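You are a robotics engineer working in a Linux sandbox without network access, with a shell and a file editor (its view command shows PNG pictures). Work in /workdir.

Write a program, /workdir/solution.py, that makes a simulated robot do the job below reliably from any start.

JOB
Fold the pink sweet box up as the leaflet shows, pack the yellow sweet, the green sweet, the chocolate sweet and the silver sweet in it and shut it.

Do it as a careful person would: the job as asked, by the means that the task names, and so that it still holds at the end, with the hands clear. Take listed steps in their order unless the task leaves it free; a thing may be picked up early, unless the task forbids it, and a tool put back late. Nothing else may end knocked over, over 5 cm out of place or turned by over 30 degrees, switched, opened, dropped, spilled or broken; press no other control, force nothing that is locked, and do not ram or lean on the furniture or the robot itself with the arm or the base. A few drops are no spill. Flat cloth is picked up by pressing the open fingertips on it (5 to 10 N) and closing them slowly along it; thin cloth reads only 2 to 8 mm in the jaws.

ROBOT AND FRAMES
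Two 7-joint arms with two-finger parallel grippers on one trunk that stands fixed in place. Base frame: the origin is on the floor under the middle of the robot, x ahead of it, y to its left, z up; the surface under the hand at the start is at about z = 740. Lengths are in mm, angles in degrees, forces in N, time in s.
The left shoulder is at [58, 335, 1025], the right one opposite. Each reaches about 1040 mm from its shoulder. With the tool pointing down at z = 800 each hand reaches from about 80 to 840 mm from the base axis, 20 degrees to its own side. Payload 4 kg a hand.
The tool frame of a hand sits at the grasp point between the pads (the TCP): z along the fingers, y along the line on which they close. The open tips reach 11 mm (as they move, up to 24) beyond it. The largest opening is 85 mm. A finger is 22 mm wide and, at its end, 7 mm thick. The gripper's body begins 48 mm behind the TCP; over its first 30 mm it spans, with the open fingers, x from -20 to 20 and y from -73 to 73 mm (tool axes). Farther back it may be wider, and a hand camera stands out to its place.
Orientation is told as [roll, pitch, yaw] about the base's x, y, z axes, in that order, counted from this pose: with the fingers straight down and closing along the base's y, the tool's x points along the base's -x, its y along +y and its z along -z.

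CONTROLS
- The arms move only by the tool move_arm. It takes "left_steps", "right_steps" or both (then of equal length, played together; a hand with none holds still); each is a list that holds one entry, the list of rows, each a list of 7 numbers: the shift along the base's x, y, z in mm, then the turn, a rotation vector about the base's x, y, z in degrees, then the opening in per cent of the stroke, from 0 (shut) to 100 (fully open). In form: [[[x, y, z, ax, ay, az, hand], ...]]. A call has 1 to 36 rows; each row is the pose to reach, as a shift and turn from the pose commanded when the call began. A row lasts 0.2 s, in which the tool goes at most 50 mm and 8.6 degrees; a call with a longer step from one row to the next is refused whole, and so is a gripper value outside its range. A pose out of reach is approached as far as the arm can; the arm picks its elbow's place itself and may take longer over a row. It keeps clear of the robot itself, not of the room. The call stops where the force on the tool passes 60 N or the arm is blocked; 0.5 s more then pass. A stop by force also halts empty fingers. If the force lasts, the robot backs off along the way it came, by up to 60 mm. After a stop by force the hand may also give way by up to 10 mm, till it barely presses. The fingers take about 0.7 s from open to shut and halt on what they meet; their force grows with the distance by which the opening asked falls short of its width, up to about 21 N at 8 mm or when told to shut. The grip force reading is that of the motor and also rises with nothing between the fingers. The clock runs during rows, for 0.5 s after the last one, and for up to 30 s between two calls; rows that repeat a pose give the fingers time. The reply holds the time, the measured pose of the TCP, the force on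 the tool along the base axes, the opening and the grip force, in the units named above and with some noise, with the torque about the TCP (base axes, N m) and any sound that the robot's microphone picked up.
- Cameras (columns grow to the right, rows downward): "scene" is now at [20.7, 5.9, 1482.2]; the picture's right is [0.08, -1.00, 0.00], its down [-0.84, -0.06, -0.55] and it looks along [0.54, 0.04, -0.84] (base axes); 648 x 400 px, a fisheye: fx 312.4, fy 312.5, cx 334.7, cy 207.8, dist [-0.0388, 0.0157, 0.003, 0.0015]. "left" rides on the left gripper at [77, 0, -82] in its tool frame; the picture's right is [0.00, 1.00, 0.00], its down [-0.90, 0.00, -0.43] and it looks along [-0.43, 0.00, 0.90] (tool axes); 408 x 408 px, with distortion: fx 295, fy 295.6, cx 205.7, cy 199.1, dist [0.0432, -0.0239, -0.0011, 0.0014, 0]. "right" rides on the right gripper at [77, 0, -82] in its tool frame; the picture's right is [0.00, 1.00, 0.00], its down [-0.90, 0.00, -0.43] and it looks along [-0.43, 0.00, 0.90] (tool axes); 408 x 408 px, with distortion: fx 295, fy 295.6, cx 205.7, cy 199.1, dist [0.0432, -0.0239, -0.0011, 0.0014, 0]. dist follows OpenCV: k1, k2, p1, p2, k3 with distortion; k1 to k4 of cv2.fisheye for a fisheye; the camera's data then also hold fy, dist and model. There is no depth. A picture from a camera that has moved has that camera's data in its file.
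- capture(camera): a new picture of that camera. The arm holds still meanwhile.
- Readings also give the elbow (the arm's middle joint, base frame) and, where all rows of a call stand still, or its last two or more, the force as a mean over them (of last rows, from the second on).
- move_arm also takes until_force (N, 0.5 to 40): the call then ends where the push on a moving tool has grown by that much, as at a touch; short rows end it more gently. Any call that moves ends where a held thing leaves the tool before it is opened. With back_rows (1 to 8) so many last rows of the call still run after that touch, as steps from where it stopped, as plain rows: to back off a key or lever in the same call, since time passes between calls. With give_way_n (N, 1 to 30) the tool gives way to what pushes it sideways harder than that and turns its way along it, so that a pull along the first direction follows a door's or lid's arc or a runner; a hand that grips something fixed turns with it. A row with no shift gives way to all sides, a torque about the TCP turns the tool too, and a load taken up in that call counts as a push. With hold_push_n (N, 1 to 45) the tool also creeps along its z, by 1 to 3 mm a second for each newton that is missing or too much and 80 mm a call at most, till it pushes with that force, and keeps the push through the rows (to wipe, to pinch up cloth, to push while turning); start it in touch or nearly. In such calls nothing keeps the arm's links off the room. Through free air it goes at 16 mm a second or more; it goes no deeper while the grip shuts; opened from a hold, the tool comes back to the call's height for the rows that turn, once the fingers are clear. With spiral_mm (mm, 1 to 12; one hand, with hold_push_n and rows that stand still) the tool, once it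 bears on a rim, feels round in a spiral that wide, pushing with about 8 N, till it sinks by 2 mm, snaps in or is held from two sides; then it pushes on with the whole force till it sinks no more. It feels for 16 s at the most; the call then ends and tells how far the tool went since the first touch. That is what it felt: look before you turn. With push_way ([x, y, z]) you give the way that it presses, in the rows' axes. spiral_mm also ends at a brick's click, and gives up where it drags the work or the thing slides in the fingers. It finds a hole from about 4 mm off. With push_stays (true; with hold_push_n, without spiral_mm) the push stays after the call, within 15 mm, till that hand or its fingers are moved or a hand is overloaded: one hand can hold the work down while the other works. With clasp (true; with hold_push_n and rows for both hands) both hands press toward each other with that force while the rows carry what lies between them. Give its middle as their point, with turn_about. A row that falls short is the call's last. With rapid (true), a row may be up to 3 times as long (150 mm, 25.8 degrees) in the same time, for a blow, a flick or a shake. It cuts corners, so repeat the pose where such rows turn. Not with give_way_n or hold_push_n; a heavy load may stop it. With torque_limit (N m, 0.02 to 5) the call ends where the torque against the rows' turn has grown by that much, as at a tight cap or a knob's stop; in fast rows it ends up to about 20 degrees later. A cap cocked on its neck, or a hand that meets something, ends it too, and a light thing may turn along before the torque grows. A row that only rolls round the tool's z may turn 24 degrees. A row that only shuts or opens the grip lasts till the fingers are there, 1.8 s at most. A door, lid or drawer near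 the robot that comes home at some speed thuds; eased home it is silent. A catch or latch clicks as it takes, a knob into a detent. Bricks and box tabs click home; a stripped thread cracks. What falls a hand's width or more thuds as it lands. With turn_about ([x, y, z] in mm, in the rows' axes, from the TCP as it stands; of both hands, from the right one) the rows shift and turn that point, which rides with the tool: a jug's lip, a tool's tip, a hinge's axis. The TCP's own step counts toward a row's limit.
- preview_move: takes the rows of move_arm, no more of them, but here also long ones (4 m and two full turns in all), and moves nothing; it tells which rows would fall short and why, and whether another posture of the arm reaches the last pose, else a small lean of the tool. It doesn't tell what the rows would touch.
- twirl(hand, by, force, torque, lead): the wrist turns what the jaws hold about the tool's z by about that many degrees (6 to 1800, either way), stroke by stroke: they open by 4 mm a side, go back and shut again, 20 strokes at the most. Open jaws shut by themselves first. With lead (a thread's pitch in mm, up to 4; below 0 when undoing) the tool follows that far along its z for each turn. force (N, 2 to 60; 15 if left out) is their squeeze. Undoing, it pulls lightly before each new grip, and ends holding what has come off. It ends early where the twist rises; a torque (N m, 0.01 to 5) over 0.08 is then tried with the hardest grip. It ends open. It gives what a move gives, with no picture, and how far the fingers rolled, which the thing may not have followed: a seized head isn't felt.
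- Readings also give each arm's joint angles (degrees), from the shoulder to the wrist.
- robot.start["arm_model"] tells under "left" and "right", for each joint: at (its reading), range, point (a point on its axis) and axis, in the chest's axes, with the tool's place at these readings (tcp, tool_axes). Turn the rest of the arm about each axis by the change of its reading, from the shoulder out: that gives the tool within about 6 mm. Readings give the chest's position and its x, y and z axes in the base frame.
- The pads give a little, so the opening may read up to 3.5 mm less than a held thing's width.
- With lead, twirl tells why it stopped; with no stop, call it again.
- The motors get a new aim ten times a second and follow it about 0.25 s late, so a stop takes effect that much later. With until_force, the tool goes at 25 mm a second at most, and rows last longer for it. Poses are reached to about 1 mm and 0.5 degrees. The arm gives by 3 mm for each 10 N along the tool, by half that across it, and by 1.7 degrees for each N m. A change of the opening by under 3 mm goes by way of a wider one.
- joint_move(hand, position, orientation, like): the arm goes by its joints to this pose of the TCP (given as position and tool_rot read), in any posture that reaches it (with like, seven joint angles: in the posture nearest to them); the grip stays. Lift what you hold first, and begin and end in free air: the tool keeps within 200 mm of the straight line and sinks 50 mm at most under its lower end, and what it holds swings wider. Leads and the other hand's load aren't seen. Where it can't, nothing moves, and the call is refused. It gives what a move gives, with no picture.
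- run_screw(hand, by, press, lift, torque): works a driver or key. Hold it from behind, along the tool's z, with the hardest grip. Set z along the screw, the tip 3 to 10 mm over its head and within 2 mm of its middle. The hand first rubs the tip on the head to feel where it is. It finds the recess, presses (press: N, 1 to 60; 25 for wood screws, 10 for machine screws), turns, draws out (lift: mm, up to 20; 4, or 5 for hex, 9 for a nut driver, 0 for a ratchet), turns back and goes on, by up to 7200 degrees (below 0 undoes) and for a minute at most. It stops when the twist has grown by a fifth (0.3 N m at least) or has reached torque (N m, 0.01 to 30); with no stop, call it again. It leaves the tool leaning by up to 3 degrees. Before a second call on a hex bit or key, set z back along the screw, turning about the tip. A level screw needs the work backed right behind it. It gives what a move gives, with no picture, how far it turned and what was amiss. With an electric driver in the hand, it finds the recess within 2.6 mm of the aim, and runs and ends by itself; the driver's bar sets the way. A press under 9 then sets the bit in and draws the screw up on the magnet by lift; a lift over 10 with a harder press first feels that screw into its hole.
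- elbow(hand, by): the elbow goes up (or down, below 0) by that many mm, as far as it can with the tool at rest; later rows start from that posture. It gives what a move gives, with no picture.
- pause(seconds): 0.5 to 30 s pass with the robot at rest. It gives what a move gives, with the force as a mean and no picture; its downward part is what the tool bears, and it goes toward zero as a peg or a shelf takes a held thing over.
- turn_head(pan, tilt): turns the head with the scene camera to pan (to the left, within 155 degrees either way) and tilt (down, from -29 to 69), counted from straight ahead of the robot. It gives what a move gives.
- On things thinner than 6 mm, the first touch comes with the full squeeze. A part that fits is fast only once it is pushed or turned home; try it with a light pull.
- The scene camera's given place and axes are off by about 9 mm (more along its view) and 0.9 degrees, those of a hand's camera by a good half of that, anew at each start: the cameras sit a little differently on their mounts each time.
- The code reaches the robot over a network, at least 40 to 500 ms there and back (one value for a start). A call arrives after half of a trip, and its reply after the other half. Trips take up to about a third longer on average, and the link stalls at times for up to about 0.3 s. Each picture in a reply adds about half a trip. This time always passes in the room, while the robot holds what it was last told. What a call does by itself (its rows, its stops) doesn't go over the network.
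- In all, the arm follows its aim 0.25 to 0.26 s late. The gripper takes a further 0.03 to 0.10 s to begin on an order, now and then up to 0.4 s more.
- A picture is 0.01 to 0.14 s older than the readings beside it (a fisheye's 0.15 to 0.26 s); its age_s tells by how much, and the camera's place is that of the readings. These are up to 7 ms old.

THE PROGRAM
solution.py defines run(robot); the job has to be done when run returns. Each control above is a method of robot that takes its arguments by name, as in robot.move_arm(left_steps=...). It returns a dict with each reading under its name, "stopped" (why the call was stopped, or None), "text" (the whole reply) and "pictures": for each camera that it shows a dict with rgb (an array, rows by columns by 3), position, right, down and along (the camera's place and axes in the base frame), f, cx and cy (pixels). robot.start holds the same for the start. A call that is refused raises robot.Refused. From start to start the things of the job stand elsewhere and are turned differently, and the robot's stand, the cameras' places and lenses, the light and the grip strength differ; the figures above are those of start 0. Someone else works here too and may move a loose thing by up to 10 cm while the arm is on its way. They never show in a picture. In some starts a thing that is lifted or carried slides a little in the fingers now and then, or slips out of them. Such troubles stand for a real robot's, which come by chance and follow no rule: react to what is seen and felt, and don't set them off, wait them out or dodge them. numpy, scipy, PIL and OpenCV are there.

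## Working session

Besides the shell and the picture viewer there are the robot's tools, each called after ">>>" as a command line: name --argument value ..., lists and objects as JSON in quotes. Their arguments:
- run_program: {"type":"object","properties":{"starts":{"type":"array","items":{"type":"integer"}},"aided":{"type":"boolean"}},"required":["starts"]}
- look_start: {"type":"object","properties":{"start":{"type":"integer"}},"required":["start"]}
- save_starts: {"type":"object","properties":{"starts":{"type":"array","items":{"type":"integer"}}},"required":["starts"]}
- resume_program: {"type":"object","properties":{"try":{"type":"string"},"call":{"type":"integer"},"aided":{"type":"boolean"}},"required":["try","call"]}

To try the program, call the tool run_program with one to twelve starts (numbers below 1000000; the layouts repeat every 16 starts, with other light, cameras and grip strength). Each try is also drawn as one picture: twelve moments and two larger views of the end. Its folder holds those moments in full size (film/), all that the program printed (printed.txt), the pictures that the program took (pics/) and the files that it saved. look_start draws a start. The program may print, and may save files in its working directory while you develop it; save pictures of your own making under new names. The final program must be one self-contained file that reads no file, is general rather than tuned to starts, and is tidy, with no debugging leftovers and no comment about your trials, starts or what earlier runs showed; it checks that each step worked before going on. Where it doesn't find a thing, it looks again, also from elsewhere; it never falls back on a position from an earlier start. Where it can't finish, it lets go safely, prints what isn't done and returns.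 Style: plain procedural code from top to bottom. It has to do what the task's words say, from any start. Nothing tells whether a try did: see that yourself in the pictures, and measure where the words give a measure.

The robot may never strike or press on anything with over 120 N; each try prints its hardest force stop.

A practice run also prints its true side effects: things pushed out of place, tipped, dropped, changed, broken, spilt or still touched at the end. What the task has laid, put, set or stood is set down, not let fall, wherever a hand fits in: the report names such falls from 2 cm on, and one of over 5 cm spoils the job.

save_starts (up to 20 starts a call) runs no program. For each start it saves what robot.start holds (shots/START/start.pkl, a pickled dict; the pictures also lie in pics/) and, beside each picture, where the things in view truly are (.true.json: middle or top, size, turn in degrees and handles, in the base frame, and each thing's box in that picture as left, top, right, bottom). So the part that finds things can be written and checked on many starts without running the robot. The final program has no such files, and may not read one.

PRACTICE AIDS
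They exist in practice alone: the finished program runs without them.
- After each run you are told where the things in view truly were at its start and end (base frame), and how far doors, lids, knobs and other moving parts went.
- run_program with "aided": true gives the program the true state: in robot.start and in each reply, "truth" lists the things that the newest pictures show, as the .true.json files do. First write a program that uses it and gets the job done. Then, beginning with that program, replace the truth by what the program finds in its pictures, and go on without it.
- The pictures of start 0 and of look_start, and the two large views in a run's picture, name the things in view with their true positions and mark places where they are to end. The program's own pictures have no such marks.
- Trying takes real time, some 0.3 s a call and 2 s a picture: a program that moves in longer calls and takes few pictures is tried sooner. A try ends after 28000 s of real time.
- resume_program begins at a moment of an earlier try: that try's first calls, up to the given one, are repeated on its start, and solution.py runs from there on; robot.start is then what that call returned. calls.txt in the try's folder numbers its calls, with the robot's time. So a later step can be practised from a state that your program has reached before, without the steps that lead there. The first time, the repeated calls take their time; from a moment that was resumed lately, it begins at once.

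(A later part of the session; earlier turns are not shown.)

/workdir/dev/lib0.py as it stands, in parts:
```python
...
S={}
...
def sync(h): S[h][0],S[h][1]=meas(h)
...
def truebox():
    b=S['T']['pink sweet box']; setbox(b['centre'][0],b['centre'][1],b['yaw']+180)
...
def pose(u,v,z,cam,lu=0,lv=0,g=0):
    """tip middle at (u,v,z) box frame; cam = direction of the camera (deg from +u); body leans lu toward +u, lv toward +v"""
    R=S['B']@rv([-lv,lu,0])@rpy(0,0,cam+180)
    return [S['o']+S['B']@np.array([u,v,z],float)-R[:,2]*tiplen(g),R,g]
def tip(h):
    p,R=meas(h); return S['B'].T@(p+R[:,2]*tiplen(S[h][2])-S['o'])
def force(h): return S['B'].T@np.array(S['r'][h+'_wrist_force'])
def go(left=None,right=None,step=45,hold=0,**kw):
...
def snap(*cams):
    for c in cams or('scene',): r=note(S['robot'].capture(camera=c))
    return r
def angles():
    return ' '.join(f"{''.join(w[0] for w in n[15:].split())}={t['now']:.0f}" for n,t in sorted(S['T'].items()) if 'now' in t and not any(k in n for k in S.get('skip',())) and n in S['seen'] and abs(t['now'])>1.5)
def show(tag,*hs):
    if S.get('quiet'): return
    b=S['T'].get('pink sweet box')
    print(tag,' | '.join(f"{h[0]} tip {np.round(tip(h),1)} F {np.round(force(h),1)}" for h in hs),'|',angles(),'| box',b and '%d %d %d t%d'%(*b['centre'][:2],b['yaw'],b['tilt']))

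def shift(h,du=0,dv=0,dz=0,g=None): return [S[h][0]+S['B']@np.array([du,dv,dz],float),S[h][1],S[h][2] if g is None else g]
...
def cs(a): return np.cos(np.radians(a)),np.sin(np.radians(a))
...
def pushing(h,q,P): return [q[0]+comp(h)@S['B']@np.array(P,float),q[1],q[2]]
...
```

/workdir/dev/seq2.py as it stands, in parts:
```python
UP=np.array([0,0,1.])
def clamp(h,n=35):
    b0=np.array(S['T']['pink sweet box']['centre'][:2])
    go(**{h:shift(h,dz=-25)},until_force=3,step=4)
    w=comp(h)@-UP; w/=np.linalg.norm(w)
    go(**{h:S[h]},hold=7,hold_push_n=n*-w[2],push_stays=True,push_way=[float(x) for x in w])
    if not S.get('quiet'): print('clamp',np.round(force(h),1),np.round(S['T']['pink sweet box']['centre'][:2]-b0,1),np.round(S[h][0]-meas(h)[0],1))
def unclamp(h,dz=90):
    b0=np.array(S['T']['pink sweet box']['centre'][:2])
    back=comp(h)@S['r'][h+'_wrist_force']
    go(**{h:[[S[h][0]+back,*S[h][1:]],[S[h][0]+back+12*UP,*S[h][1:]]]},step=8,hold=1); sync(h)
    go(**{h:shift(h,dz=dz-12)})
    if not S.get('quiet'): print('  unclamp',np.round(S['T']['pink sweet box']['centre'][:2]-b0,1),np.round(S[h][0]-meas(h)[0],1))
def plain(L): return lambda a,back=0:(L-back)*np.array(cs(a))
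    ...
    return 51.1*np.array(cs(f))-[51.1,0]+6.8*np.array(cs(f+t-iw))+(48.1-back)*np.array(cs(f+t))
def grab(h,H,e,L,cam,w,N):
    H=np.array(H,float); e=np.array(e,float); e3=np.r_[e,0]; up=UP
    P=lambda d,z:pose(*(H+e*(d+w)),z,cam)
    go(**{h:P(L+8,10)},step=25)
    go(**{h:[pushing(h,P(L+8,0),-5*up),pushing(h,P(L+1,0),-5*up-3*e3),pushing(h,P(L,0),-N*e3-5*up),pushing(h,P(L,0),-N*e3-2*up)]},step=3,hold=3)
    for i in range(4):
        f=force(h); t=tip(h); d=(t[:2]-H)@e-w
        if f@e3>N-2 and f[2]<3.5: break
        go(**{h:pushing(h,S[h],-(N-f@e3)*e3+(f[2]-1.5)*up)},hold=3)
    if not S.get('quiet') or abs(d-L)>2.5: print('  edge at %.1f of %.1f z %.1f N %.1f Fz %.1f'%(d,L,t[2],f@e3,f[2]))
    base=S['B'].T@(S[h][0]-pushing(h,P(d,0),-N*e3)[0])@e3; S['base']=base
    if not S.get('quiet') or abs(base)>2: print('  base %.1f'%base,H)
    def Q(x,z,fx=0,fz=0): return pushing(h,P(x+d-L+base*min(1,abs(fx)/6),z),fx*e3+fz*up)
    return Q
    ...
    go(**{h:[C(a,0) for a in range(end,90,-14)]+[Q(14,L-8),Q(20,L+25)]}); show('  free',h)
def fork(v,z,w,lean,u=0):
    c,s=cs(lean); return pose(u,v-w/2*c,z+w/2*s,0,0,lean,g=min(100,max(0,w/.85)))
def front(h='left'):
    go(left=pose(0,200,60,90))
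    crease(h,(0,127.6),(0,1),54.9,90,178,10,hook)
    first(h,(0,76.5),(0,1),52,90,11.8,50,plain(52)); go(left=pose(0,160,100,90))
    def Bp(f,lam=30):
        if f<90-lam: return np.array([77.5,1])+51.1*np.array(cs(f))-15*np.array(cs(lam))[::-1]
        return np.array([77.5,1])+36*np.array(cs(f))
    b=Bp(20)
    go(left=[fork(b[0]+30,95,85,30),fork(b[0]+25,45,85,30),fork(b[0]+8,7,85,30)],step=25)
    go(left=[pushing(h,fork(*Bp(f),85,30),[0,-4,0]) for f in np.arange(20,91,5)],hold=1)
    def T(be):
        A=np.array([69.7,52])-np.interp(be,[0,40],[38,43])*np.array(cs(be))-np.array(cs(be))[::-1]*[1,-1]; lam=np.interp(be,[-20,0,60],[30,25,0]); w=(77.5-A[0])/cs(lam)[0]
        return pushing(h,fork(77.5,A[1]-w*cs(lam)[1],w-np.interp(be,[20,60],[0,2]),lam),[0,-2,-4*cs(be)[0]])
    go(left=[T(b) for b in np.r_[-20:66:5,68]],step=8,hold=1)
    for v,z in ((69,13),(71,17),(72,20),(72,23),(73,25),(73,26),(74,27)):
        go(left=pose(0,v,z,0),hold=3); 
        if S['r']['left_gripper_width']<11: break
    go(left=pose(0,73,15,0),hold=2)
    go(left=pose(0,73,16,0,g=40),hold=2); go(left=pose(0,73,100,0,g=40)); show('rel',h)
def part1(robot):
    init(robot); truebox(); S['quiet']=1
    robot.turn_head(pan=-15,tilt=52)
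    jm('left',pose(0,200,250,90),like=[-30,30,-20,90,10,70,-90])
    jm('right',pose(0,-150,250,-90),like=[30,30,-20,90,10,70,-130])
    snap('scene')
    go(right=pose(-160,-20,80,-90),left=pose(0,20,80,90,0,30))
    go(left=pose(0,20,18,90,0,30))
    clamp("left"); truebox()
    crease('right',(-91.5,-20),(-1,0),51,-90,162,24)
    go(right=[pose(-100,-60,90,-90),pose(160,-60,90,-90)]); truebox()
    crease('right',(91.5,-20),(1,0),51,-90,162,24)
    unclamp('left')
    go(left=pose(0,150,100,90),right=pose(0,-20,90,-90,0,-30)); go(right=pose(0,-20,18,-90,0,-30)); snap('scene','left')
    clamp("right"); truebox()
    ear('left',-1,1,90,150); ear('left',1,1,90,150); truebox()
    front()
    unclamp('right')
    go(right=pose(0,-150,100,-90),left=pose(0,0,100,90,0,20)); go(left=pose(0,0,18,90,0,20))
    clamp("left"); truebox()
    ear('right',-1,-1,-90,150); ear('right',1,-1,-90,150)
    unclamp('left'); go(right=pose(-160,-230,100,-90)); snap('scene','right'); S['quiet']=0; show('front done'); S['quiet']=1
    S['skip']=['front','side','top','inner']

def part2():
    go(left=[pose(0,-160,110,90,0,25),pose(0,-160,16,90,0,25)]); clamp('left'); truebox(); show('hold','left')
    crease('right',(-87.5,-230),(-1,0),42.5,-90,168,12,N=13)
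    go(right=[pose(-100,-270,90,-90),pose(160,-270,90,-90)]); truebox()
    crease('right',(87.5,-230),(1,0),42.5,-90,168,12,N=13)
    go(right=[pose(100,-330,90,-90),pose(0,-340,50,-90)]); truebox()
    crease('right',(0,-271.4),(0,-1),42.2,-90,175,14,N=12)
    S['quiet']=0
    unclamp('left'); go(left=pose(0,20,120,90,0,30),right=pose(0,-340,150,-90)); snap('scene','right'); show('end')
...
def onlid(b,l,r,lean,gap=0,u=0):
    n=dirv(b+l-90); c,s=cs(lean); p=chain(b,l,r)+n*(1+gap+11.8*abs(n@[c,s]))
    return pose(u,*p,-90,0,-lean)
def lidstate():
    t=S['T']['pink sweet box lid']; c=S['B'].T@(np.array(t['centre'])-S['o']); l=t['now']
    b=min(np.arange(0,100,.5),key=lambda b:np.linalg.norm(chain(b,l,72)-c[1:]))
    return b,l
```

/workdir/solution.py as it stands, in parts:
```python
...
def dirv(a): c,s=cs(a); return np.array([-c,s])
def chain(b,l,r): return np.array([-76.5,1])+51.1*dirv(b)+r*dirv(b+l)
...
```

>>> resume_program --try "040_start13" --call 126 --aided true

```text
start 13: the program crashed; ended at 307 s after 2 calls; force stops 2, the hardest at 80 N; side effects: sweet box front is still touched; picture: runs/041_start13/film.png
truly, at the start (base frame, mm): pink sweet box middle [472.0, -126.0, 741.0], turned -178.0 degrees; yellow sweet middle [540.0, 282.0, 753.0], turned -133.0 degrees; pink sweet box inside top [472.0, -127.0, 743.0], turned -178.0 degrees; green sweet middle [490.0, 228.0, 753.0], turned -133.0 degrees; chocolate sweet middle [594.0, 232.0, 753.0], turned -133.0 degrees; silver sweet middle [544.0, 178.0, 752.0], turned -133.0 degrees; pink sweet box left side middle [589.0, -121.0, 741.0], turned to 0.0 degrees (shut 90.0, open 0.0); pink sweet box left front ear middle [585.0, -19.0, 741.0], turned to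 -0.0 degrees (shut 90.0, open 0.0); pink sweet box front wall middle [468.0, -24.0, 741.0], turned to -0.0 degrees (shut 90.0, open 0.0); sweets tray middle [542.0, 230.0, 746.0], turned -133.0 degrees; pink sweet box left back ear middle [593.0, -223.0, 741.0], turned to 0.0 degrees (shut 90.0, open 0.0); pink sweet box back wall middle [476.0, -228.0, 741.0], turned to -0.0 degrees (shut 90.0, open 0.0); pink sweet box wall top middle [467.0, 5.0, 741.0], turned to -0.0 degrees (shut 90.0, open 0.0); pink sweet box inner wall middle [466.0, 34.0, 741.0], turned to -0.0 degrees (shut 90.0, open 0.0); sweet box leaflet middle [797.0, -125.0, 873.0], turned -102.0 degrees; pink sweet box right side middle [355.0, -130.0, 741.0], turned to 0.0 degrees (shut 90.0, open 0.0)
truly, at the end (base frame, mm): pink sweet box middle [487.0, -124.0, 742.0], turned -176.0 degrees; yellow sweet middle [540.0, 282.0, 753.0], turned -133.0 degrees; pink sweet box inside top [487.0, -125.0, 743.0], turned -176.0 degrees; green sweet middle [490.0, 228.0, 753.0], turned -133.0 degrees; chocolate sweet middle [594.0, 232.0, 753.0], turned -133.0 degrees; silver sweet middle [544.0, 178.0, 752.0], turned -133.0 degrees; pink sweet box front wall middle [480.0, -21.0, 741.0], turned to 0.0 degrees (shut 90.0, open 0.0); pink sweet box wall top middle [478.0, 7.0, 741.0], turned to 0.0 degrees (shut 90.0, open 0.0); pink sweet box inner wall middle [476.0, 36.0, 741.0], turned to -0.0 degrees (shut 90.0, open 0.0); pink sweet box right front ear middle [364.0, -29.0, 747.0], turned to 0.0 degrees (shut 90.0, open 0.0); pink sweet box right side middle [370.0, -131.0, 747.0], turned to 11.9 degrees (shut 90.0, open 0.0); pink sweet box left front ear middle [597.0, -14.0, 742.0], turned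 to 0.1 degrees (shut 90.0, open 0.0); pink sweet box left side middle [604.0, -116.0, 742.0], turned to 0.1 degrees (shut 90.0, open 0.0); pink sweet box right lid wing middle [394.0, -333.0, 742.0], turned to 0.6 degrees (shut 90.0, open 0.0); pink sweet box back wall middle [493.0, -226.0, 742.0], turned to -0.0 degrees (shut 90.0, open 0.0); pink sweet box right back ear middle [377.0, -233.0, 747.0], turned to 0.4 degrees (shut 90.0, open 0.0)
truly, parts that move: pink sweet box left side turns from 90 (shut) to 0 (open) degrees: 0 at the start, 0 to 0.1 on the way, 0.1 at the end; pink sweet box left front ear turns from 90 (shut) to 0 (open) degrees: -0 at the start, -0 to 0.1 on the way, 0.1 at the end; pink sweet box front wall turns from 90 (shut) to 0 (open) degrees: -0 at the start, -0 to 0.6 on the way, 0 at the end; pink sweet box left back ear turns from 90 (shut) to 0 (open) degrees: 0 at the start, 0 to 0.1 on the way, 0.1 at the end; pink sweet box back wall turns from 90 (shut) to 0 (open) degrees: -0 at the start, -0.1 to 1.6 on the way, -0 at the end; pink sweet box wall top turns from 90 (shut) to 0 (open) degrees: -0 at the start, -0 to -0 on the way, 0 at the end; pink sweet box inner wall turns from 90 (shut) to 0 (open) degrees: -0 at the start, -0 to -0 on the way, -0 at the end; pink sweet box right side turns from 90 (shut) to 0 (open) degrees: 0 at the start, 0 to 39.4 on the way, 11.9 at the end
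Traceback (most recent call last):
  File "solution.py", line 262, in run
    sh('start')
    ~~^^^^^^^^^
  File "solution.py", line 261, in sh
    def sh(t): snap('scene'); show(t+' b,l=%.0f %.0f'%lidstate(),h)
                                                      ~~~~~~~~^^
  File "solution.py", line 256, in lidstate
    t=S['T']['pink sweet box lid']; c=S['B'].T@(np.array(t['centre'])-S['o']); l=t['now']
      ~~~~~~^^^^^^^^^^^^^^^^^^^^^^
KeyError: 'pink sweet box lid'
```

```bash
cd /workdir; cat > dev/e1.py <<'E'
def run(robot):
    part1(robot); part2(); S['quiet']=1
    truebox(); go(left=[pose(0,73,120,90,0,35),pose(0,72,68,90,0,35)]); clamp('left',15); truebox()
    h='right'; L=196
    Q=grab(h,(0,-76.5),(0,-1),L,-90,11.8,6)
    go(right=[Q(*plain(L)(a),-6*cs(a)[0],-6*cs(a)[1]+1) for a in np.arange(1,41,1.5)],hold=1); S['quiet']=0
    def sh(t): snap('scene'); show(t+' b,l=%.0f %.0f'%lidstate(),h)
    sh('start')
    def Q(a,r): x,z=r*np.array(cs(a)); return pose(0,-76.5-x-11.8,z-min(13,a-38),-90)
    go(right=[Q(a,np.interp(a,[40,80],[189,180])) for a in range(42,81,3)],hold=1); sh('arc80')
    go(right=[shift(h,dv=-45,dz=-20),shift(h,dv=-130,dz=-50)]); sh('rest')
    b,l=lidstate()
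    go(right=[onlid(b,l,100,40,25),onlid(b,l,100,40,0)],step=15)
    for b1,l1 in ((60,30),(75,45),(80,65),(82,78),(83,85),(86,91),(90,93)):
        go(right=[onlid(b+(b1-b)*k,l+(l1-l)*k,100,np.interp(b+(b1-b)*k+l+(l1-l)*k,[90,160],[40,10])) for k in np.linspace(0,1,9)[1:]],hold=2); b,l=b1,l1; sh('cmd %d %d'%(b,l))
    snap('left','right')
    go(right=shift(h,dz=25),step=4); sh('up25')
    go(right=shift(h,dz=100,dv=-80)); sh('up125'); unclamp('left'); sh('free'); snap('left','right')
E
cat dev/lib0.py dev/seq2.py dev/e1.py > solution.py
```

```text
(no output)
```

>>> run_program --starts '[13]' --aided true

```text
start 13: the program crashed; ended at 58 s after 23 calls; force stops 0; side effects: sweet box is still touched; picture: runs/042_start13/film.png
truly, at the start (base frame, mm): pink sweet box middle [472.0, -126.0, 741.0], turned -178.0 degrees; yellow sweet middle [540.0, 282.0, 753.0], turned -133.0 degrees; pink sweet box inside top [472.0, -127.0, 743.0], turned -178.0 degrees; green sweet middle [490.0, 228.0, 753.0], turned -133.0 degrees; chocolate sweet middle [594.0, 232.0, 753.0], turned -133.0 degrees; silver sweet middle [544.0, 178.0, 752.0], turned -133.0 degrees; pink sweet box left side middle [589.0, -121.0, 741.0], turned to 0.0 degrees (shut 90.0, open 0.0); pink sweet box left front ear middle [585.0, -19.0, 741.0], turned to -0.0 degrees (shut 90.0, open 0.0); pink sweet box front wall middle [468.0, -24.0, 741.0], turned to -0.0 degrees (shut 90.0, open 0.0); sweets tray middle [542.0, 230.0, 746.0], turned -133.0 degrees; pink sweet box left back ear middle [593.0, -223.0, 741.0], turned to 0.0 degrees (shut 90.0, open 0.0); pink sweet box back wall middle [476.0, -228.0, 741.0], turned to -0.0 degrees (shut 90.0, open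 0.0); pink sweet box wall top middle [467.0, 5.0, 741.0], turned to -0.0 degrees (shut 90.0, open 0.0); pink sweet box inner wall middle [466.0, 34.0, 741.0], turned to -0.0 degrees (shut 90.0, open 0.0); sweet box leaflet middle [797.0, -125.0, 873.0], turned -102.0 degrees; pink sweet box right side middle [355.0, -130.0, 741.0], turned to 0.0 degrees (shut 90.0, open 0.0)
truly, at the end (base frame, mm): pink sweet box middle [474.0, -126.0, 741.0], turned -177.0 degrees; yellow sweet middle [540.0, 282.0, 753.0], turned -133.0 degrees; pink sweet box inside top [474.0, -128.0, 743.0], turned -177.0 degrees; green sweet middle [490.0, 228.0, 753.0], turned -133.0 degrees; chocolate sweet middle [594.0, 232.0, 753.0], turned -133.0 degrees; silver sweet middle [544.0, 178.0, 752.0], turned -133.0 degrees; pink sweet box right side middle [357.0, -131.0, 747.0], turned to 11.9 degrees (shut 90.0, open 0.0); pink sweet box front wall middle [469.0, -24.0, 741.0], turned to 0.0 degrees (shut 90.0, open 0.0); pink sweet box right back ear middle [362.0, -233.0, 747.0], turned to 0.0 degrees (shut 90.0, open 0.0); pink sweet box wall top middle [468.0, 5.0, 742.0], turned to -0.0 degrees (shut 90.0, open 0.0); pink sweet box left side middle [591.0, -121.0, 741.0], turned to 0.0 degrees (shut 90.0, open 0.0); pink sweet box inner wall middle [467.0, 34.0, 742.0], turned to -0.0 degrees (shut 90.0, open 0.0); pink sweet box right front ear middle [353.0, -29.0, 747.0], turned to 0.0 degrees (shut 90.0, open 0.0); pink sweet box back wall middle [478.0, -228.0, 741.0], turned to 0.1 degrees (shut 90.0, open 0.0); pink sweet box right lid wing middle [376.0, -333.0, 742.0], turned to 0.0 degrees (shut 90.0, open 0.0); pink sweet box lid middle [483.0, -325.0, 742.0], turned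 to -0.1 degrees (shut 90.0, open 0.0)
truly, parts that move: pink sweet box left side turns from 90 (shut) to 0 (open) degrees: 0 at the start, 0 to 0 on the way, 0 at the end; pink sweet box left front ear turns from 90 (shut) to 0 (open) degrees: -0 at the start, -0 to -0 on the way, 0 at the end; pink sweet box front wall turns from 90 (shut) to 0 (open) degrees: -0 at the start, -0 to -0 on the way, 0 at the end; pink sweet box left back ear turns from 90 (shut) to 0 (open) degrees: 0 at the start, 0 to 0 on the way, 0 at the end; pink sweet box back wall turns from 90 (shut) to 0 (open) degrees: -0 at the start, -0 to 0.1 on the way, 0.1 at the end; pink sweet box wall top turns from 90 (shut) to 0 (open) degrees: -0 at the start, -0 to -0 on the way, -0 at the end; pink sweet box inner wall turns from 90 (shut) to 0 (open) degrees: -0 at the start, -0 to -0 on the way, -0 at the end; pink sweet box right side turns from 90 (shut) to 0 (open) degrees: 0 at the start, 0 to 12.7 on the way, 11.9 at the end
LIFT FAILED (-91.5, -20) rs=11
  edge at 55.2 of 51.0 z 0.4 N 8.5 Fz 1.5
  base 2.7 [-91.5 -20. ]
LIFT FAILED (-91.5, -20) rs=12
  edge at 54.6 of 51.0 z 0.4 N 10.1 Fz 1.0
LIFT FAILED (-91.5, -20) rs=12
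Traceback (most recent call last):
  File "solution.py", line 260, in run
    part1(robot); part2(); S['quiet']=1
    ~~~~~^^^^^^^
  File "solution.py", line 226, in part1
    crease('right',(-91.5,-20),(-1,0),51,-90,162,24)
    ~~~~~~^^^^^^^^^^^^^^^^^^^^^^^^^^^^^^^^^^^^^^^^^^
  File "solution.py", line 191, in crease
    go(**{h:[Q(L+8,3),Q(L+8,2),C(8),C(8),C(8)]+[C(a) for a in range(14,111,6)]},hold=2,step=15); show('  110',h)
             ~^^^^^^^
TypeError: 'NoneType' object is not callable
```

```bash
cd /workdir
python3 - <<'E'
s=open('dev/seq2.py').read()
a=s.index("def grab("); b=s.index("def fork(")
s=s[:a]+'''def grab(h,H,e,L,cam,N):
    H=np.array(H,float); e=np.array(e,float); e3=np.r_[e,0]; up=UP; w=11.8
    P=lambda d,z:pose(*(H+e*(d+w)),z,cam)
    go(**{h:P(L+8,10)},step=25)
    go(**{h:[pushing(h,P(L+8,0),-5*up),pushing(h,P(L+1,0),-5*up-3*e3),pushing(h,P(L,0),-N*e3-5*up),pushing(h,P(L,0),-N*e3-2*up)]},step=3,hold=3)
    for i in range(3):
        f=force(h); t=tip(h); d=(t[:2]-H)@e-w
        if f@e3>N-2 and f[2]<3.5 or d<L-6 or i==2: break
        go(**{h:pushing(h,S[h],-(N-f@e3)*e3+(f[2]-1.5)*up)},hold=3)
    base=S['B'].T@(S[h][0]-pushing(h,P(d,0),-(f@e3)*e3)[0])@e3
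    if not S.get('quiet') or abs(d-L)>2.5 or abs(base)>2.5: print('  edge at %.1f of %.1f z %.1f N %.1f Fz %.1f base %.1f'%(d,L,t[2],f@e3,f[2],base),H)
    off=d-L if abs(d-L)<6 else 0
    def Q(x,z,fx=0,fz=0): return pushing(h,P(x+off+base*min(1,abs(fx)/6),z),fx*e3+fz*up)
    return Q
def arc(Q,shape,top,N):
    return [Q(*shape(a),-N*cs(a)[0]-min(3,a/5)*cs(a)[1],-N*cs(a)[1]*.6+min(3,a/5)*cs(a)[0]) for a in np.r_[1.5,4,8:top+1:5.5]]
def crease(h,H,e,L,cam,end,last,shape=None,dwell=5,N=12):
    shape=shape or plain(L)
    for i in range(4):
        Q=grab(h,H,e,L,cam,N)
        def C(a,load=3):
            c,s=cs(a)
            if a<=90: x,z=shape(a); return Q(x+1,max(2,z-13),-load-7*c*c,1.5*c)
            x,z=shape(a,10); return Q(x+s,z+1-c,-load*s,load*c)
        go(**{h:arc(Q,shape,47,N)},hold=1); show('  lift',h); f1=np.linalg.norm(force(h))
        go(**{h:[Q(L-2,L*.6),Q(L+8,L*.4),Q(L+8,3),Q(L+8,2),C(8),C(8),C(8)]+[C(a) for a in range(14,111,6)]},hold=2,step=15); show('  110',h)
        if f1<4: print('  slipped in pass 1',H)
        if np.linalg.norm(force(h))>1.3: break
        print('PASS 2 FAILED',H,angles()); go(**{h:[Q(0,L+15),Q(L+10,L)]},step=20)
    go(**{h:[C(a,3+(last-3)*max(0,a-140)/max(1,end-140)) for a in list(range(117,end,7))+[end]]},hold=dwell); show('  folded',h)
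    go(**{h:[C(a,0) for a in range(end,90,-14)]+[Q(14,L-8),Q(20,L+25)]}); show('  free',h)
def first(h,H,e,L,cam,top,N=10):
    for i in range(3):
        Q=grab(h,H,e,L,cam,N); go(**{h:arc(Q,plain(L),top,N)},hold=2); ok=np.linalg.norm(force(h))>2
        if not ok: print('LIFT FAILED',H,angles())
        go(**{h:[Q(L-2,L*.6),Q(L+8,L*.4)]},step=15)
        if ok: return Q
'''+s[b:]
s=s.replace("first(h,(0,76.5),(0,1),52,90,11.8,50,plain(52))","first(h,(0,76.5),(0,1),52,90,52)")
a=s.index("    go(right=pose(-160,-20,80,-90)"); b=s.index("    unclamp('left')\n    go(left=pose(0,150")
s=s[:a]+'''    go(right=pose(-160,-30,80,0),left=pose(0,40,80,90,0,30))
    go(left=pose(0,40,18,90,0,30))
    clamp("left"); truebox()
    crease('right',(-91.5,-30),(-1,0),51,0,162,24)
    go(right=[pose(-100,-60,100,0),pose(160,-60,100,0)]); truebox()
    crease('right',(91.5,-30),(1,0),51,0,162,24)
    go(right=[pose(100,-120,120,0),pose(0,-150,120,-90)])
'''+s[b:]
a=s.index("def part2"); b=s.index("    S['quiet']=0\n    unclamp")
s=s[:a]+'''def part2():
    go(left=[pose(0,-150,110,90,0,25),pose(0,-150,16,90,0,25)],right=pose(-160,-225,100,0)); clamp('left'); truebox(); show('hold','left')
    crease('right',(-87.5,-225),(-1,0),42.5,0,168,12)
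    go(right=[pose(-100,-270,90,0),pose(160,-270,90,0)]); truebox()
    crease('right',(87.5,-225),(1,0),42.5,0,168,12)
    go(right=[pose(100,-330,90,0),pose(0,-340,50,-90)]); truebox()
    crease('right',(0,-271.4),(0,-1),42.2,-90,175,14)
'''+s[b:]
open('dev/seq3.py','w').write(s)
E
sed -i 's/Q=grab(h,(0,-76.5),(0,-1),L,-90,11.8,6)/Q=grab(h,(0,-76.5),(0,-1),L,-90,6)/' dev/e1.py
cat dev/lib0.py dev/seq3.py dev/e1.py > solution.py
```

```text
(no output)
```

>>> run_program --starts '[13]' --aided true

```text
start 13: the program ran to its end; ended at 363 s after 146 calls; force stops 0; side effects: none; picture: runs/043_start13/film.png
truly, at the start (base frame, mm): pink sweet box middle [472.0, -126.0, 741.0], turned -178.0 degrees; yellow sweet middle [540.0, 282.0, 753.0], turned -133.0 degrees; pink sweet box inside top [472.0, -127.0, 743.0], turned -178.0 degrees; green sweet middle [490.0, 228.0, 753.0], turned -133.0 degrees; chocolate sweet middle [594.0, 232.0, 753.0], turned -133.0 degrees; silver sweet middle [544.0, 178.0, 752.0], turned -133.0 degrees; pink sweet box left side middle [589.0, -121.0, 741.0], turned to 0.0 degrees (shut 90.0, open 0.0); pink sweet box left front ear middle [585.0, -19.0, 741.0], turned to -0.0 degrees (shut 90.0, open 0.0); pink sweet box front wall middle [468.0, -24.0, 741.0], turned to -0.0 degrees (shut 90.0, open 0.0); sweets tray middle [542.0, 230.0, 746.0], turned -133.0 degrees; pink sweet box left back ear middle [593.0, -223.0, 741.0], turned to 0.0 degrees (shut 90.0, open 0.0); pink sweet box back wall middle [476.0, -228.0, 741.0], turned to -0.0 degrees (shut 90.0, open 0.0); pink sweet box wall top middle [467.0, 5.0, 741.0], turned to -0.0 degrees (shut 90.0, open 0.0); pink sweet box inner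 wall middle [466.0, 34.0, 741.0], turned to -0.0 degrees (shut 90.0, open 0.0); sweet box leaflet middle [797.0, -125.0, 873.0], turned -102.0 degrees; pink sweet box right side middle [355.0, -130.0, 741.0], turned to 0.0 degrees (shut 90.0, open 0.0)
truly, at the end (base frame, mm): pink sweet box middle [472.0, -126.0, 741.0], turned -178.0 degrees; yellow sweet middle [540.0, 282.0, 753.0], turned -133.0 degrees; pink sweet box inside top [472.0, -128.0, 743.0], turned -178.0 degrees; green sweet middle [490.0, 228.0, 753.0], turned -133.0 degrees; chocolate sweet middle [594.0, 232.0, 753.0], turned -133.0 degrees; silver sweet middle [544.0, 178.0, 752.0], turned -133.0 degrees; pink sweet box wall top middle [469.0, -52.0, 793.0], turned to 86.0 degrees (shut 90.0, open 0.0); pink sweet box front wall middle [469.0, -49.0, 767.0], turned to 89.5 degrees (shut 90.0, open 0.0); pink sweet box inner wall middle [469.0, -56.0, 768.0], turned to 93.2 degrees (shut 90.0, open 0.0); pink sweet box right front ear middle [407.0, -55.0, 767.0], turned to 89.6 degrees (shut 90.0, open 0.0); pink sweet box left front ear middle [532.0, -50.0, 767.0], turned to 89.6 degrees (shut 90.0, open 0.0); pink sweet box right back ear middle [411.0, -207.0, 767.0], turned to 79.8 degrees (shut 90.0, open 0.0); pink sweet box left back ear middle [538.0, -201.0, 767.0], turned to 81.8 degrees (shut 90.0, open 0.0); pink sweet box right side middle [380.0, -130.0, 767.0], turned to 89.1 degrees (shut 90.0, open 0.0); pink sweet box left side middle [564.0, -122.0, 767.0], turned to 89.5 degrees (shut 90.0, open 0.0); pink sweet box back wall middle [476.0, -228.0, 742.0], turned to 2.2 degrees (shut 90.0, open 0.0)
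truly, parts that move: pink sweet box left side turns from 90 (shut) to 0 (open) degrees: 0 at the start, 0 to 161.5 on the way, 89.5 at the end; pink sweet box left front ear turns from 90 (shut) to 0 (open) degrees: -0 at the start, -78.9 to 144.9 on the way, 89.6 at the end; pink sweet box front wall turns from 90 (shut) to 0 (open) degrees: -0 at the start, -0.1 to 90.5 on the way, 89.5 at the end; pink sweet box left back ear turns from 90 (shut) to 0 (open) degrees: 0 at the start, -78.9 to 155.4 on the way, 81.8 at the end; pink sweet box back wall turns from 90 (shut) to 0 (open) degrees: -0 at the start, -0.2 to 2.2 on the way, 2.2 at the end; pink sweet box wall top turns from 90 (shut) to 0 (open) degrees: -0 at the start, -0 to 154.6 on the way, 86 at the end; pink sweet box inner wall turns from 90 (shut) to 0 (open) degrees: -0 at the start, -0 to 108.5 on the way, 93.2 at the end; pink sweet box right side turns from 90 (shut) to 0 (open) degrees: 0 at the start, 0 to 161.1 on the way, 89.1 at the end
  edge at 55.2 of 54.9 z 0.1 N 11.0 Fz 0.8 base -2.5 [  0.  127.6]
  edge at 51.6 of 52.0 z 0.1 N 10.8 Fz 2.1 base -2.5 [ 0.  76.5]
   ! ['heard: click, click']
front done  | fw=90 iw=94 lbe=82 lfe=90 ls=90 rbe=80 rfe=90 rs=89 wt=85 | box 472 -124 -178 t0
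  edge at 39.7 of 42.5 z 0.1 N 10.8 Fz 0.9 base 0.3 [ -87.5 -225. ]
  edge at 39.8 of 42.5 z 0.3 N 10.6 Fz 1.8 base -0.1 [  87.5 -225. ]
  unclamp [0. 0.] [0.8 0.1 0.8]
end  | lbe=82 lf=95 | box 472 -124 -178 t0
start b,l=22 25 r tip [   1.3 -234.8  125.3] F [-0.5 -0.8 -0.8] | llw=94 l=25 lf=95 rlw=94 | box 472 -124 -178 t1
arc80 b,l=2 22 r tip [   2.1 -124.7  165. ] F [-0.8 -0.2 -0.3] | llw=94 l=22 lf=95 | box 472 -124 -178 t0
rest b,l=2 22 r tip [   0.1 -256.3  114.9] F [-0.2 -0.1  0.5] | l=22 lf=95 rlw=94 | box 472 -124 -178 t0
cmd 60 30 b,l=2 10 r tip [   2.7 -110.7  147. ] F [-0.1 -0.6 -0.5] | lbe=82 l=10 rbe=80 | box 472 -125 -178 t0
cmd 75 45 b,l=2 10 r tip [  1.  -45.7 143.5] F [ 0.1 -0.5 -0.5] | bw=2 lbe=82 rbe=80 | box 472 -125 -178 t0
cmd 80 65 b,l=2 10 r tip [  0.3  -6.6 115.5] F [ 0.3 -0.2 -0.3] | bw=2 l=10 rbe=80 | box 472 -125 -178 t0
cmd 82 78 b,l=2 10 r tip [ 1.   9.  91.2] F [0.1 0.2 0.1] | bw=2 lbe=82 rbe=80 | box 472 -125 -178 t0
cmd 83 85 b,l=2 10 r tip [ 1.7 15.2 75.9] F [ 0.8 -0.  -0.2] | bw=2 lbe=82 rbe=80 | box 472 -125 -178 t0
cmd 86 91 b,l=2 10 r tip [ 0.6 20.5 60.9] F [ 0.1 -0.5 -0.2] | bw=2 lbe=82 rbe=80 | box 472 -125 -178 t0
cmd 90 93 b,l=2 10 r tip [ 0.7 24.2 52.3] F [0.4 0.2 0.6] | bw=2 lbe=82 rbe=80 | box 472 -125 -178 t0
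up25 b,l=2 10 r tip [ 0.8 24.  77.6] F [-0.8 -0.9  0. ] | bw=2 lbe=82 rbe=80 | box 472 -125 -178 t0
up125 b,l=2 10 r tip [ -0.6 -57.6 175.5] F [-1.   0.9  0. ] | bw=2 lbe=82 rbe=80 | box 472 -125 -178 t0
  unclamp [ 0. -1.] [1.5 0.7 1.1]
free b,l=2 10 r tip [ -0.1 -57.1 175.4] F [-0.6 -0.2  0.6] | bw=2 lbe=82 rbe=80 | box 472 -126 -178 t0
```

```bash
cd /workdir
cat > dev/e1.py <<'E'
def run(robot):
    part1(robot); part2(); S['quiet']=1
    truebox(); go(left=[pose(0,73,120,90,0,35),pose(0,72,68,90,0,35)]); clamp('left',15); truebox()
    h='right'; L=196
    Q=grab(h,(0,-76.5),(0,-1),L,-90,5); S['quiet']=0
    def sh(t): snap('scene'); show(t+' b,l=%.0f %.0f'%lidstate(),h)
    sh('grab'); way=[float(x) for x in S['B']@[0,1,0]]
    for a0,a1,n in ((1,12,3.5),(13,24,3),(25,36,2.5),(37,48,2)):
        go(right=[Q(*plain(L-.5)(a),-5,0) for a in np.arange(a0,a1+.1,1.5)],hold=1,hold_push_n=n,push_way=way); sh('lift %d'%a1)
    go(right=shift(h,dv=-30,dz=-10),step=10); go(right=shift(h,dv=-70,dz=-20),hold=2); sync(h); sh('rest')
    b,l=lidstate()
    if b+l<12: return
    def E(b,l,lap=25,gap=0): v,z=chain(b,l,144.8); return pose(0,v-11.8-gap,z-lap,-90)
    go(right=[E(b,l,25,25),E(b,l,25,0),E(b,l,25,-2),E(b,l,25,-2)],step=15)
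    go(right=[E(a,l,25,-2) for a in np.arange(b,85-l,3)],hold=1); sh('pass2')
    go(right=[E(a,l,25,-2) for a in np.arange(85-l,93,3)]+[E(92,l+4,25,-2)],hold=1); sh('pass2')
    go(right=[E(a,l,25,-2) for a in np.arange(90,40,-5)]+[E(40,l,25,30)],hold=1); sh('rest')
    b,l=lidstate()
    go(right=[onlid(b,l,115,45,25),onlid(b,l,115,45,0)],step=15)
    for b1,l1 in ((88,12),(88,40),(82,65),(82,78),(83,85),(86,91),(90,93)):
        go(right=[onlid(b+(b1-b)*k,l+(l1-l)*k,115,np.interp(b+(b1-b)*k+l+(l1-l)*k,[70,160],[45,10])) for k in np.linspace(0,1,9)[1:]],hold=2); b,l=b1,l1; sh('cmd %d %d'%(b,l))
    snap('left','right')
    go(right=shift(h,dz=25),step=4); sh('up25')
    go(right=shift(h,dz=100,dv=-80)); sh('up125'); unclamp('left'); sh('free'); snap('left','right')
E
cat dev/lib0.py dev/seq3.py dev/e1.py > solution.py
```

```text
(no output)
```

>>> run_program --starts '[13]' --aided true

```text
start 13: the program ran to its end; ended at 329 s after 125 calls; force stops 0; side effects: sweet box front is still touched; sweet box roll is still touched; picture: runs/044_start13/film.png
truly, at the start (base frame, mm): pink sweet box middle [472.0, -126.0, 741.0], turned -178.0 degrees; yellow sweet middle [540.0, 282.0, 753.0], turned -133.0 degrees; pink sweet box inside top [472.0, -127.0, 743.0], turned -178.0 degrees; green sweet middle [490.0, 228.0, 753.0], turned -133.0 degrees; chocolate sweet middle [594.0, 232.0, 753.0], turned -133.0 degrees; silver sweet middle [544.0, 178.0, 752.0], turned -133.0 degrees; pink sweet box left side middle [589.0, -121.0, 741.0], turned to 0.0 degrees (shut 90.0, open 0.0); pink sweet box left front ear middle [585.0, -19.0, 741.0], turned to -0.0 degrees (shut 90.0, open 0.0); pink sweet box front wall middle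 [468.0, -24.0, 741.0], turned to -0.0 degrees (shut 90.0, open 0.0); sweets tray middle [542.0, 230.0, 746.0], turned -133.0 degrees; pink sweet box left back ear middle [593.0, -223.0, 741.0], turned to 0.0 degrees (shut 90.0, open 0.0); pink sweet box back wall middle [476.0, -228.0, 741.0], turned to -0.0 degrees (shut 90.0, open 0.0); pink sweet box wall top middle [467.0, 5.0, 741.0], turned to -0.0 degrees (shut 90.0, open 0.0); pink sweet box inner wall middle [466.0, 34.0, 741.0], turned to -0.0 degrees (shut 90.0, open 0.0); sweet box leaflet middle [797.0, -125.0, 873.0], turned -102.0 degrees; pink sweet box right side middle [355.0, -130.0, 741.0], turned to 0.0 degrees (shut 90.0, open 0.0)
truly, at the end (base frame, mm): pink sweet box middle [473.0, -126.0, 741.0], turned -177.0 degrees; yellow sweet middle [540.0, 282.0, 753.0], turned -133.0 degrees; pink sweet box inside top [473.0, -127.0, 743.0], turned -177.0 degrees; green sweet middle [490.0, 228.0, 753.0], turned -133.0 degrees; chocolate sweet middle [594.0, 232.0, 753.0], turned -133.0 degrees; silver sweet middle [544.0, 178.0, 752.0], turned -133.0 degrees; pink sweet box wall top middle [469.0, -53.0, 793.0], turned to 83.6 degrees (shut 90.0, open 0.0); pink sweet box front wall middle [469.0, -49.0, 767.0], turned to 90.5 degrees (shut 90.0, open 0.0); pink sweet box inner wall middle [469.0, -56.0, 768.0], turned to 95.6 degrees (shut 90.0, open 0.0); pink sweet box right front ear middle [407.0, -55.0, 767.0], turned to 90.0 degrees (shut 90.0, open 0.0); pink sweet box left front ear middle [532.0, -50.0, 767.0], turned to 90.0 degrees (shut 90.0, open 0.0); pink sweet box lid flap middle [485.0, -394.0, 763.0], turned to 95.2 degrees (shut 90.0, open 0.0); pink sweet box right side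 middle [381.0, -130.0, 767.0], turned to 89.7 degrees (shut 90.0, open 0.0); pink sweet box left side middle [564.0, -121.0, 767.0], turned to 89.6 degrees (shut 90.0, open 0.0); pink sweet box lid middle [481.0, -325.0, 742.0], turned to -0.0 degrees (shut 90.0, open 0.0); pink sweet box left lid wing middle [567.0, -324.0, 761.0], turned to 94.3 degrees (shut 90.0, open 0.0)
truly, parts that move: pink sweet box left side turns from 90 (shut) to 0 (open) degrees: 0 at the start, 0 to 161.6 on the way, 89.6 at the end; pink sweet box left front ear turns from 90 (shut) to 0 (open) degrees: -0 at the start, -78.8 to 149.3 on the way, 90 at the end; pink sweet box front wall turns from 90 (shut) to 0 (open) degrees: -0 at the start, -0.1 to 90.5 on the way, 90.5 at the end; pink sweet box left back ear turns from 90 (shut) to 0 (open) degrees: 0 at the start, -78.8 to 155.8 on the way, 82.5 at the end; pink sweet box back wall turns from 90 (shut) to 0 (open) degrees: -0 at the start, -0.2 to 0.3 on the way, -0 at the end; pink sweet box wall top turns from 90 (shut) to 0 (open) degrees: -0 at the start, -0 to 154.6 on the way, 83.6 at the end; pink sweet box inner wall turns from 90 (shut) to 0 (open) degrees: -0 at the start, -0 to 107.2 on the way, 95.6 at the end; pink sweet box right side turns from 90 (shut) to 0 (open) degrees: 0 at the start, 0 to 161.6 on the way, 89.7 at the end
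   ! ['heard: click, click']
front done  | fw=90 iw=96 lbe=83 lfe=90 ls=90 rbe=80 rfe=90 rs=90 wt=83 | box 472 -126 -177 t0
  unclamp [-1.  1.] [-2.8 -0.5 -1. ]
end  | lbe=82 lf=95 rbe=80 | box 472 -125 -177 t0
grab b,l=0 0 r tip [   1.9 -283.1   -0.1] F [ 0.5 -4.8  0.3] | llw=94 lf=95 rlw=94 | box 473 -125 -177 t0
lift 12 b,l=8 6 r tip [   2.1 -278.6   39.4] F [-0.  -2.  -1.1] | llw=94 l=6 lf=95 rlw=94 | box 473 -125 -177 t0
lift 24 b,l=0 -0 r tip [   2.5 -264.8   78.9] F [-0.3  0.2 -0.3] | llw=94 lf=95 | box 473 -125 -177 t0
lift 36 b,l=0 -0 r tip [   1.9 -235.4  114.2] F [0.6 1.  0.1] | llw=94 lf=95 | box 473 -125 -177 t0
lift 48 b,l=0 -0 r tip [   2.2 -201.1  145.2] F [0.5 0.6 0.5] | llw=94 lf=95 | box 473 -125 -177 t0
rest b,l=0 -0 r tip [   4.4 -300.8  116.9] F [0.  0.7 0.5] | llw=94 lf=95 | box 473 -126 -177 t0
```

```bash
cd /workdir
cat >> dev/seq3.py <<'E'
def wingpose(a,g,out=0,r=136):
    p=np.array([-76.5,1])+(r-out*.5)*dirv(a)*0+r*dirv(a)+10*dirv(a+90)+out*dirv(a+60)
    q=pose(-87,*p,-90,0,a-30); q[2]=g; return q
def part3(sh):
    truebox(); go(left=[pose(0,73,120,90,0,35),pose(0,72,68,90,0,35)]); clamp('left',15); truebox()
    go(right=[wingpose(0,35,90),wingpose(0,35,0)],step=25); go(right=wingpose(0,0),hold=1)
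    for a0,a1 in ((0,30),(30,60),(60,90)):
        go(right=[wingpose(a,0,r=137) for a in np.arange(a0+3,a1+1,3)],hold=1); sh('swing %d'%a1)
    go(right=[wingpose(a,0) for a in np.arange(85,44,-5)],hold=1); sh('back')
    go(right=wingpose(45,35),hold=1); go(right=wingpose(45,35,90),step=25); sh('rest')
E
cat > dev/e1.py <<'E'
def run(robot):
    part1(robot); part2(); h='right'
    def sh(t): snap('scene'); S['quiet']=0; show(t+' b,l=%.0f %.0f'%lidstate(),h); S['quiet']=1
    part3(sh)
    b,l=lidstate()
    go(right=[pose(-87,-200,260,-90),pose(0,-300,200,-90,0,-45),onlid(b,l,115,55,25),onlid(b,l,115,55,0)],step=25)
    for b1,l1 in ((88,5),(88,40),(82,65),(82,78),(83,85),(86,91),(90,93)):
        go(right=[onlid(b+(b1-b)*k,l+(l1-l)*k,115,np.interp(b+(b1-b)*k+l+(l1-l)*k,[50,160],[55,10])) for k in np.linspace(0,1,9)[1:]],hold=2); b,l=b1,l1; sh('cmd %d %d'%(b,l))
    snap('left','right')
    go(right=shift(h,dz=25),step=4); sh('up25')
    go(right=shift(h,dz=100,dv=-80)); sh('up125'); unclamp('left'); sh('free'); snap('left','right')
E
cat dev/lib0.py dev/seq3.py dev/e1.py > solution.py
```

```text
(no output)
```

>>> run_program --starts '[13]' --aided true

```text
start 13: the program ran to its end; ended at 359 s after 148 calls; force stops 2, the hardest at 68 N; side effects: none; picture: runs/045_start13/film.png
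truly, at the start (base frame, mm): pink sweet box middle [472.0, -126.0, 741.0], turned -178.0 degrees; yellow sweet middle [540.0, 282.0, 753.0], turned -133.0 degrees; pink sweet box inside top [472.0, -127.0, 743.0], turned -178.0 degrees; green sweet middle [490.0, 228.0, 753.0], turned -133.0 degrees; chocolate sweet middle [594.0, 232.0, 753.0], turned -133.0 degrees; silver sweet middle [544.0, 178.0, 752.0], turned -133.0 degrees; pink sweet box left side middle [589.0, -121.0, 741.0], turned to 0.0 degrees (shut 90.0, open 0.0); pink sweet box left front ear middle [585.0, -19.0, 741.0], turned to -0.0 degrees (shut 90.0, open 0.0); pink sweet box front wall middle [468.0, -24.0, 741.0], turned to -0.0 degrees (shut 90.0, open 0.0); sweets tray middle [542.0, 230.0, 746.0], turned -133.0 degrees; pink sweet box left back ear middle [593.0, -223.0, 741.0], turned to 0.0 degrees (shut 90.0, open 0.0); pink sweet box back wall middle [476.0, -228.0, 741.0], turned to -0.0 degrees (shut 90.0, open 0.0); pink sweet box wall top middle [467.0, 5.0, 741.0], turned to -0.0 degrees (shut 90.0, open 0.0); pink sweet box inner wall middle [466.0, 34.0, 741.0], turned to -0.0 degrees (shut 90.0, open 0.0); sweet box leaflet middle [797.0, -125.0, 873.0], turned -102.0 degrees; pink sweet box right side middle [355.0, -130.0, 741.0], turned to 0.0 degrees (shut 90.0, open 0.0)
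truly, at the end (base frame, mm): pink sweet box middle [478.0, -128.0, 742.0], turned -177.0 degrees; yellow sweet middle [540.0, 282.0, 753.0], turned -133.0 degrees; pink sweet box inside top [478.0, -129.0, 743.0], turned -177.0 degrees; green sweet middle [490.0, 228.0, 753.0], turned -133.0 degrees; chocolate sweet middle [594.0, 232.0, 753.0], turned -133.0 degrees; silver sweet middle [544.0, 178.0, 752.0], turned -133.0 degrees; pink sweet box lid flap middle [483.0, -222.0, 921.0], turned to 94.0 degrees (shut 90.0, open 0.0); pink sweet box wall top middle [474.0, -54.0, 792.0], turned to 95.2 degrees (shut 90.0, open 0.0); pink sweet box front wall middle [474.0, -51.0, 767.0], turned to 89.5 degrees (shut 90.0, open 0.0); pink sweet box inner wall middle [474.0, -58.0, 767.0], turned to 84.0 degrees (shut 90.0, open 0.0); pink sweet box lid middle [484.0, -241.0, 851.0], turned to 40.3 degrees (shut 90.0, open 0.0); pink sweet box right front ear middle [412.0, -57.0, 767.0], turned to 89.6 degrees (shut 90.0, open 0.0); pink sweet box left front ear middle [536.0, -51.0, 767.0], turned to 89.6 degrees (shut 90.0, open 0.0); pink sweet box right lid wing middle [396.0, -226.0, 855.0], turned to 90.1 degrees (shut 90.0, open 0.0); pink sweet box left lid wing middle [568.0, -217.0, 855.0], turned to 94.2 degrees (shut 90.0, open 0.0); pink sweet box right side middle [386.0, -132.0, 767.0], turned to 89.8 degrees (shut 90.0, open 0.0)
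truly, parts that move: pink sweet box left side turns from 90 (shut) to 0 (open) degrees: 0 at the start, 0 to 161.7 on the way, 89.8 at the end; pink sweet box left front ear turns from 90 (shut) to 0 (open) degrees: -0 at the start, -78.9 to 148.3 on the way, 89.6 at the end; pink sweet box front wall turns from 90 (shut) to 0 (open) degrees: -0 at the start, -0.1 to 90.5 on the way, 89.5 at the end; pink sweet box left back ear turns from 90 (shut) to 0 (open) degrees: 0 at the start, -78.9 to 151.8 on the way, 86.8 at the end; pink sweet box back wall turns from 90 (shut) to 0 (open) degrees: -0 at the start, -0.2 to 90.5 on the way, 47.9 at the end; pink sweet box wall top turns from 90 (shut) to 0 (open) degrees: -0 at the start, -0 to 154.7 on the way, 95.2 at the end; pink sweet box inner wall turns from 90 (shut) to 0 (open) degrees: -0 at the start, -0 to 108.4 on the way, 84 at the end; pink sweet box right side turns from 90 (shut) to 0 (open) degrees: 0 at the start, 0 to 161.2 on the way, 89.8 at the end
   ! ['stopped in row 22 (left hand): the held thing left the tool; the commanded pose is now the measured one']
   ! ['heard: click, click']
front done  | fw=90 iw=95 lbe=80 lfe=90 ls=90 rbe=80 rfe=90 rs=90 wt=84 | box 472 -126 -178 t0
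  unclamp [1. 0.] [-0.3 -1.1  2.3]
end  | lbe=80 lf=95 rbe=80 | box 473 -126 -178 t0
clamp [-1.1  2.4 15.2] [0. 0.] [-0.3 -2.   2. ]
swing 30 b,l=22 11 r tip [ -86.4 -195.9   79.7] F [-1.8 -5.3  0.2] | l=11 lf=95 rlw=90 | box 473 -128 -178 t3
swing 60 b,l=36 36 r tip [ -87.9 -143.8  128.2] F [-3.  -6.5 -0.2] | l=36 lf=95 rlw=90 | box 473 -128 -178 t7
swing 90 b,l=75 21 r tip [-86.8 -69.1 139.4] F [-0.3 -1.9 -0.2] | bw=74 l=21 lf=95 rlw=89 | box 474 -129 -178 t2
back b,l=34 17 r tip [ -83.5 -167.3  105.1] F [ 0.7 -2.1  2. ] | l=17 lf=95 rbe=84 rlw=90 | box 475 -131 -177 t0
rest b,l=28 14 r tip [ -87.5 -144.1  191.5] F [0.  0.1 0.4] | l=14 lf=95 rlw=90 | box 475 -131 -177 t0
cmd 88 5 b,l=70 28 r tip [  3.1 -83.5 168.3] F [-0.7  0.3  0.1] | llw=94 l=28 lf=95 rlw=90 | box 475 -131 -177 t0
cmd 88 40 b,l=88 37 r tip [  1.8 -15.8 147.5] F [ 0.1 -1.8  0.3] | llw=94 l=37 lf=95 rlw=90 | box 475 -131 -177 t0
cmd 82 65 b,l=88 55 r tip [  0.6   7.9 119.2] F [-0.2 -0.2  1.5] | llw=94 l=55 lf=95 rlw=90 | box 475 -131 -177 t0
cmd 82 78 b,l=88 69 r tip [ 1.2 20.6 94.3] F [-0.  -0.6  0.4] | llw=94 l=69 lf=95 rlw=90 | box 475 -131 -177 t0
cmd 83 85 b,l=88 72 r tip [ 0.6 23.7 88. ] F [-7.9 -9.1 21.3] | llw=94 l=72 lf=95 rlw=90 | box 475 -131 -177 t0
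   ! ['stopped in row 9 (right hand): the force on the tool passed its limit at 63 N (the readings are from after the stop); the commanded pose is now the measured one']
cmd 86 91 b,l=88 72 r tip [ 1.3 25.5 87.7] F [-2.9 -2.3  4.6] | llw=94 l=72 lf=94 rlw=90 | box 476 -130 -177 t0
   ! ['stopped in row 3 (right hand): the force on the tool passed its limit at 68 N (the readings are from after the stop); the commanded pose is now the measured one']
cmd 90 93 b,l=90 72 r tip [ 4.4 27.9 87.7] F [-1.6 -1.4  5.4] | llw=94 l=72 lf=94 rlw=90 | box 478 -127 -177 t0
up25 b,l=88 64 r tip [  4.4  28.3 111.9] F [0.  0.  0.6] | lbe=90 llw=94 l=64 lf=94 rbe=90 rlw=90 | box 478 -127 -177 t0
up125 b,l=47 40 r tip [  3.1 -53.3 209.5] F [-0.2 -0.5 -0.8] | lbe=87 llw=94 l=40 lf=94 rbe=87 rlw=90 | box 478 -128 -177 t0
free b,l=47 40 r tip [  3.5 -53.3 209.1] F [-0.4 -0.1  0.2] | bw=48 llw=94 l=40 lf=94 rbe=87 rlw=90 | box 478 -128 -177 t0
```

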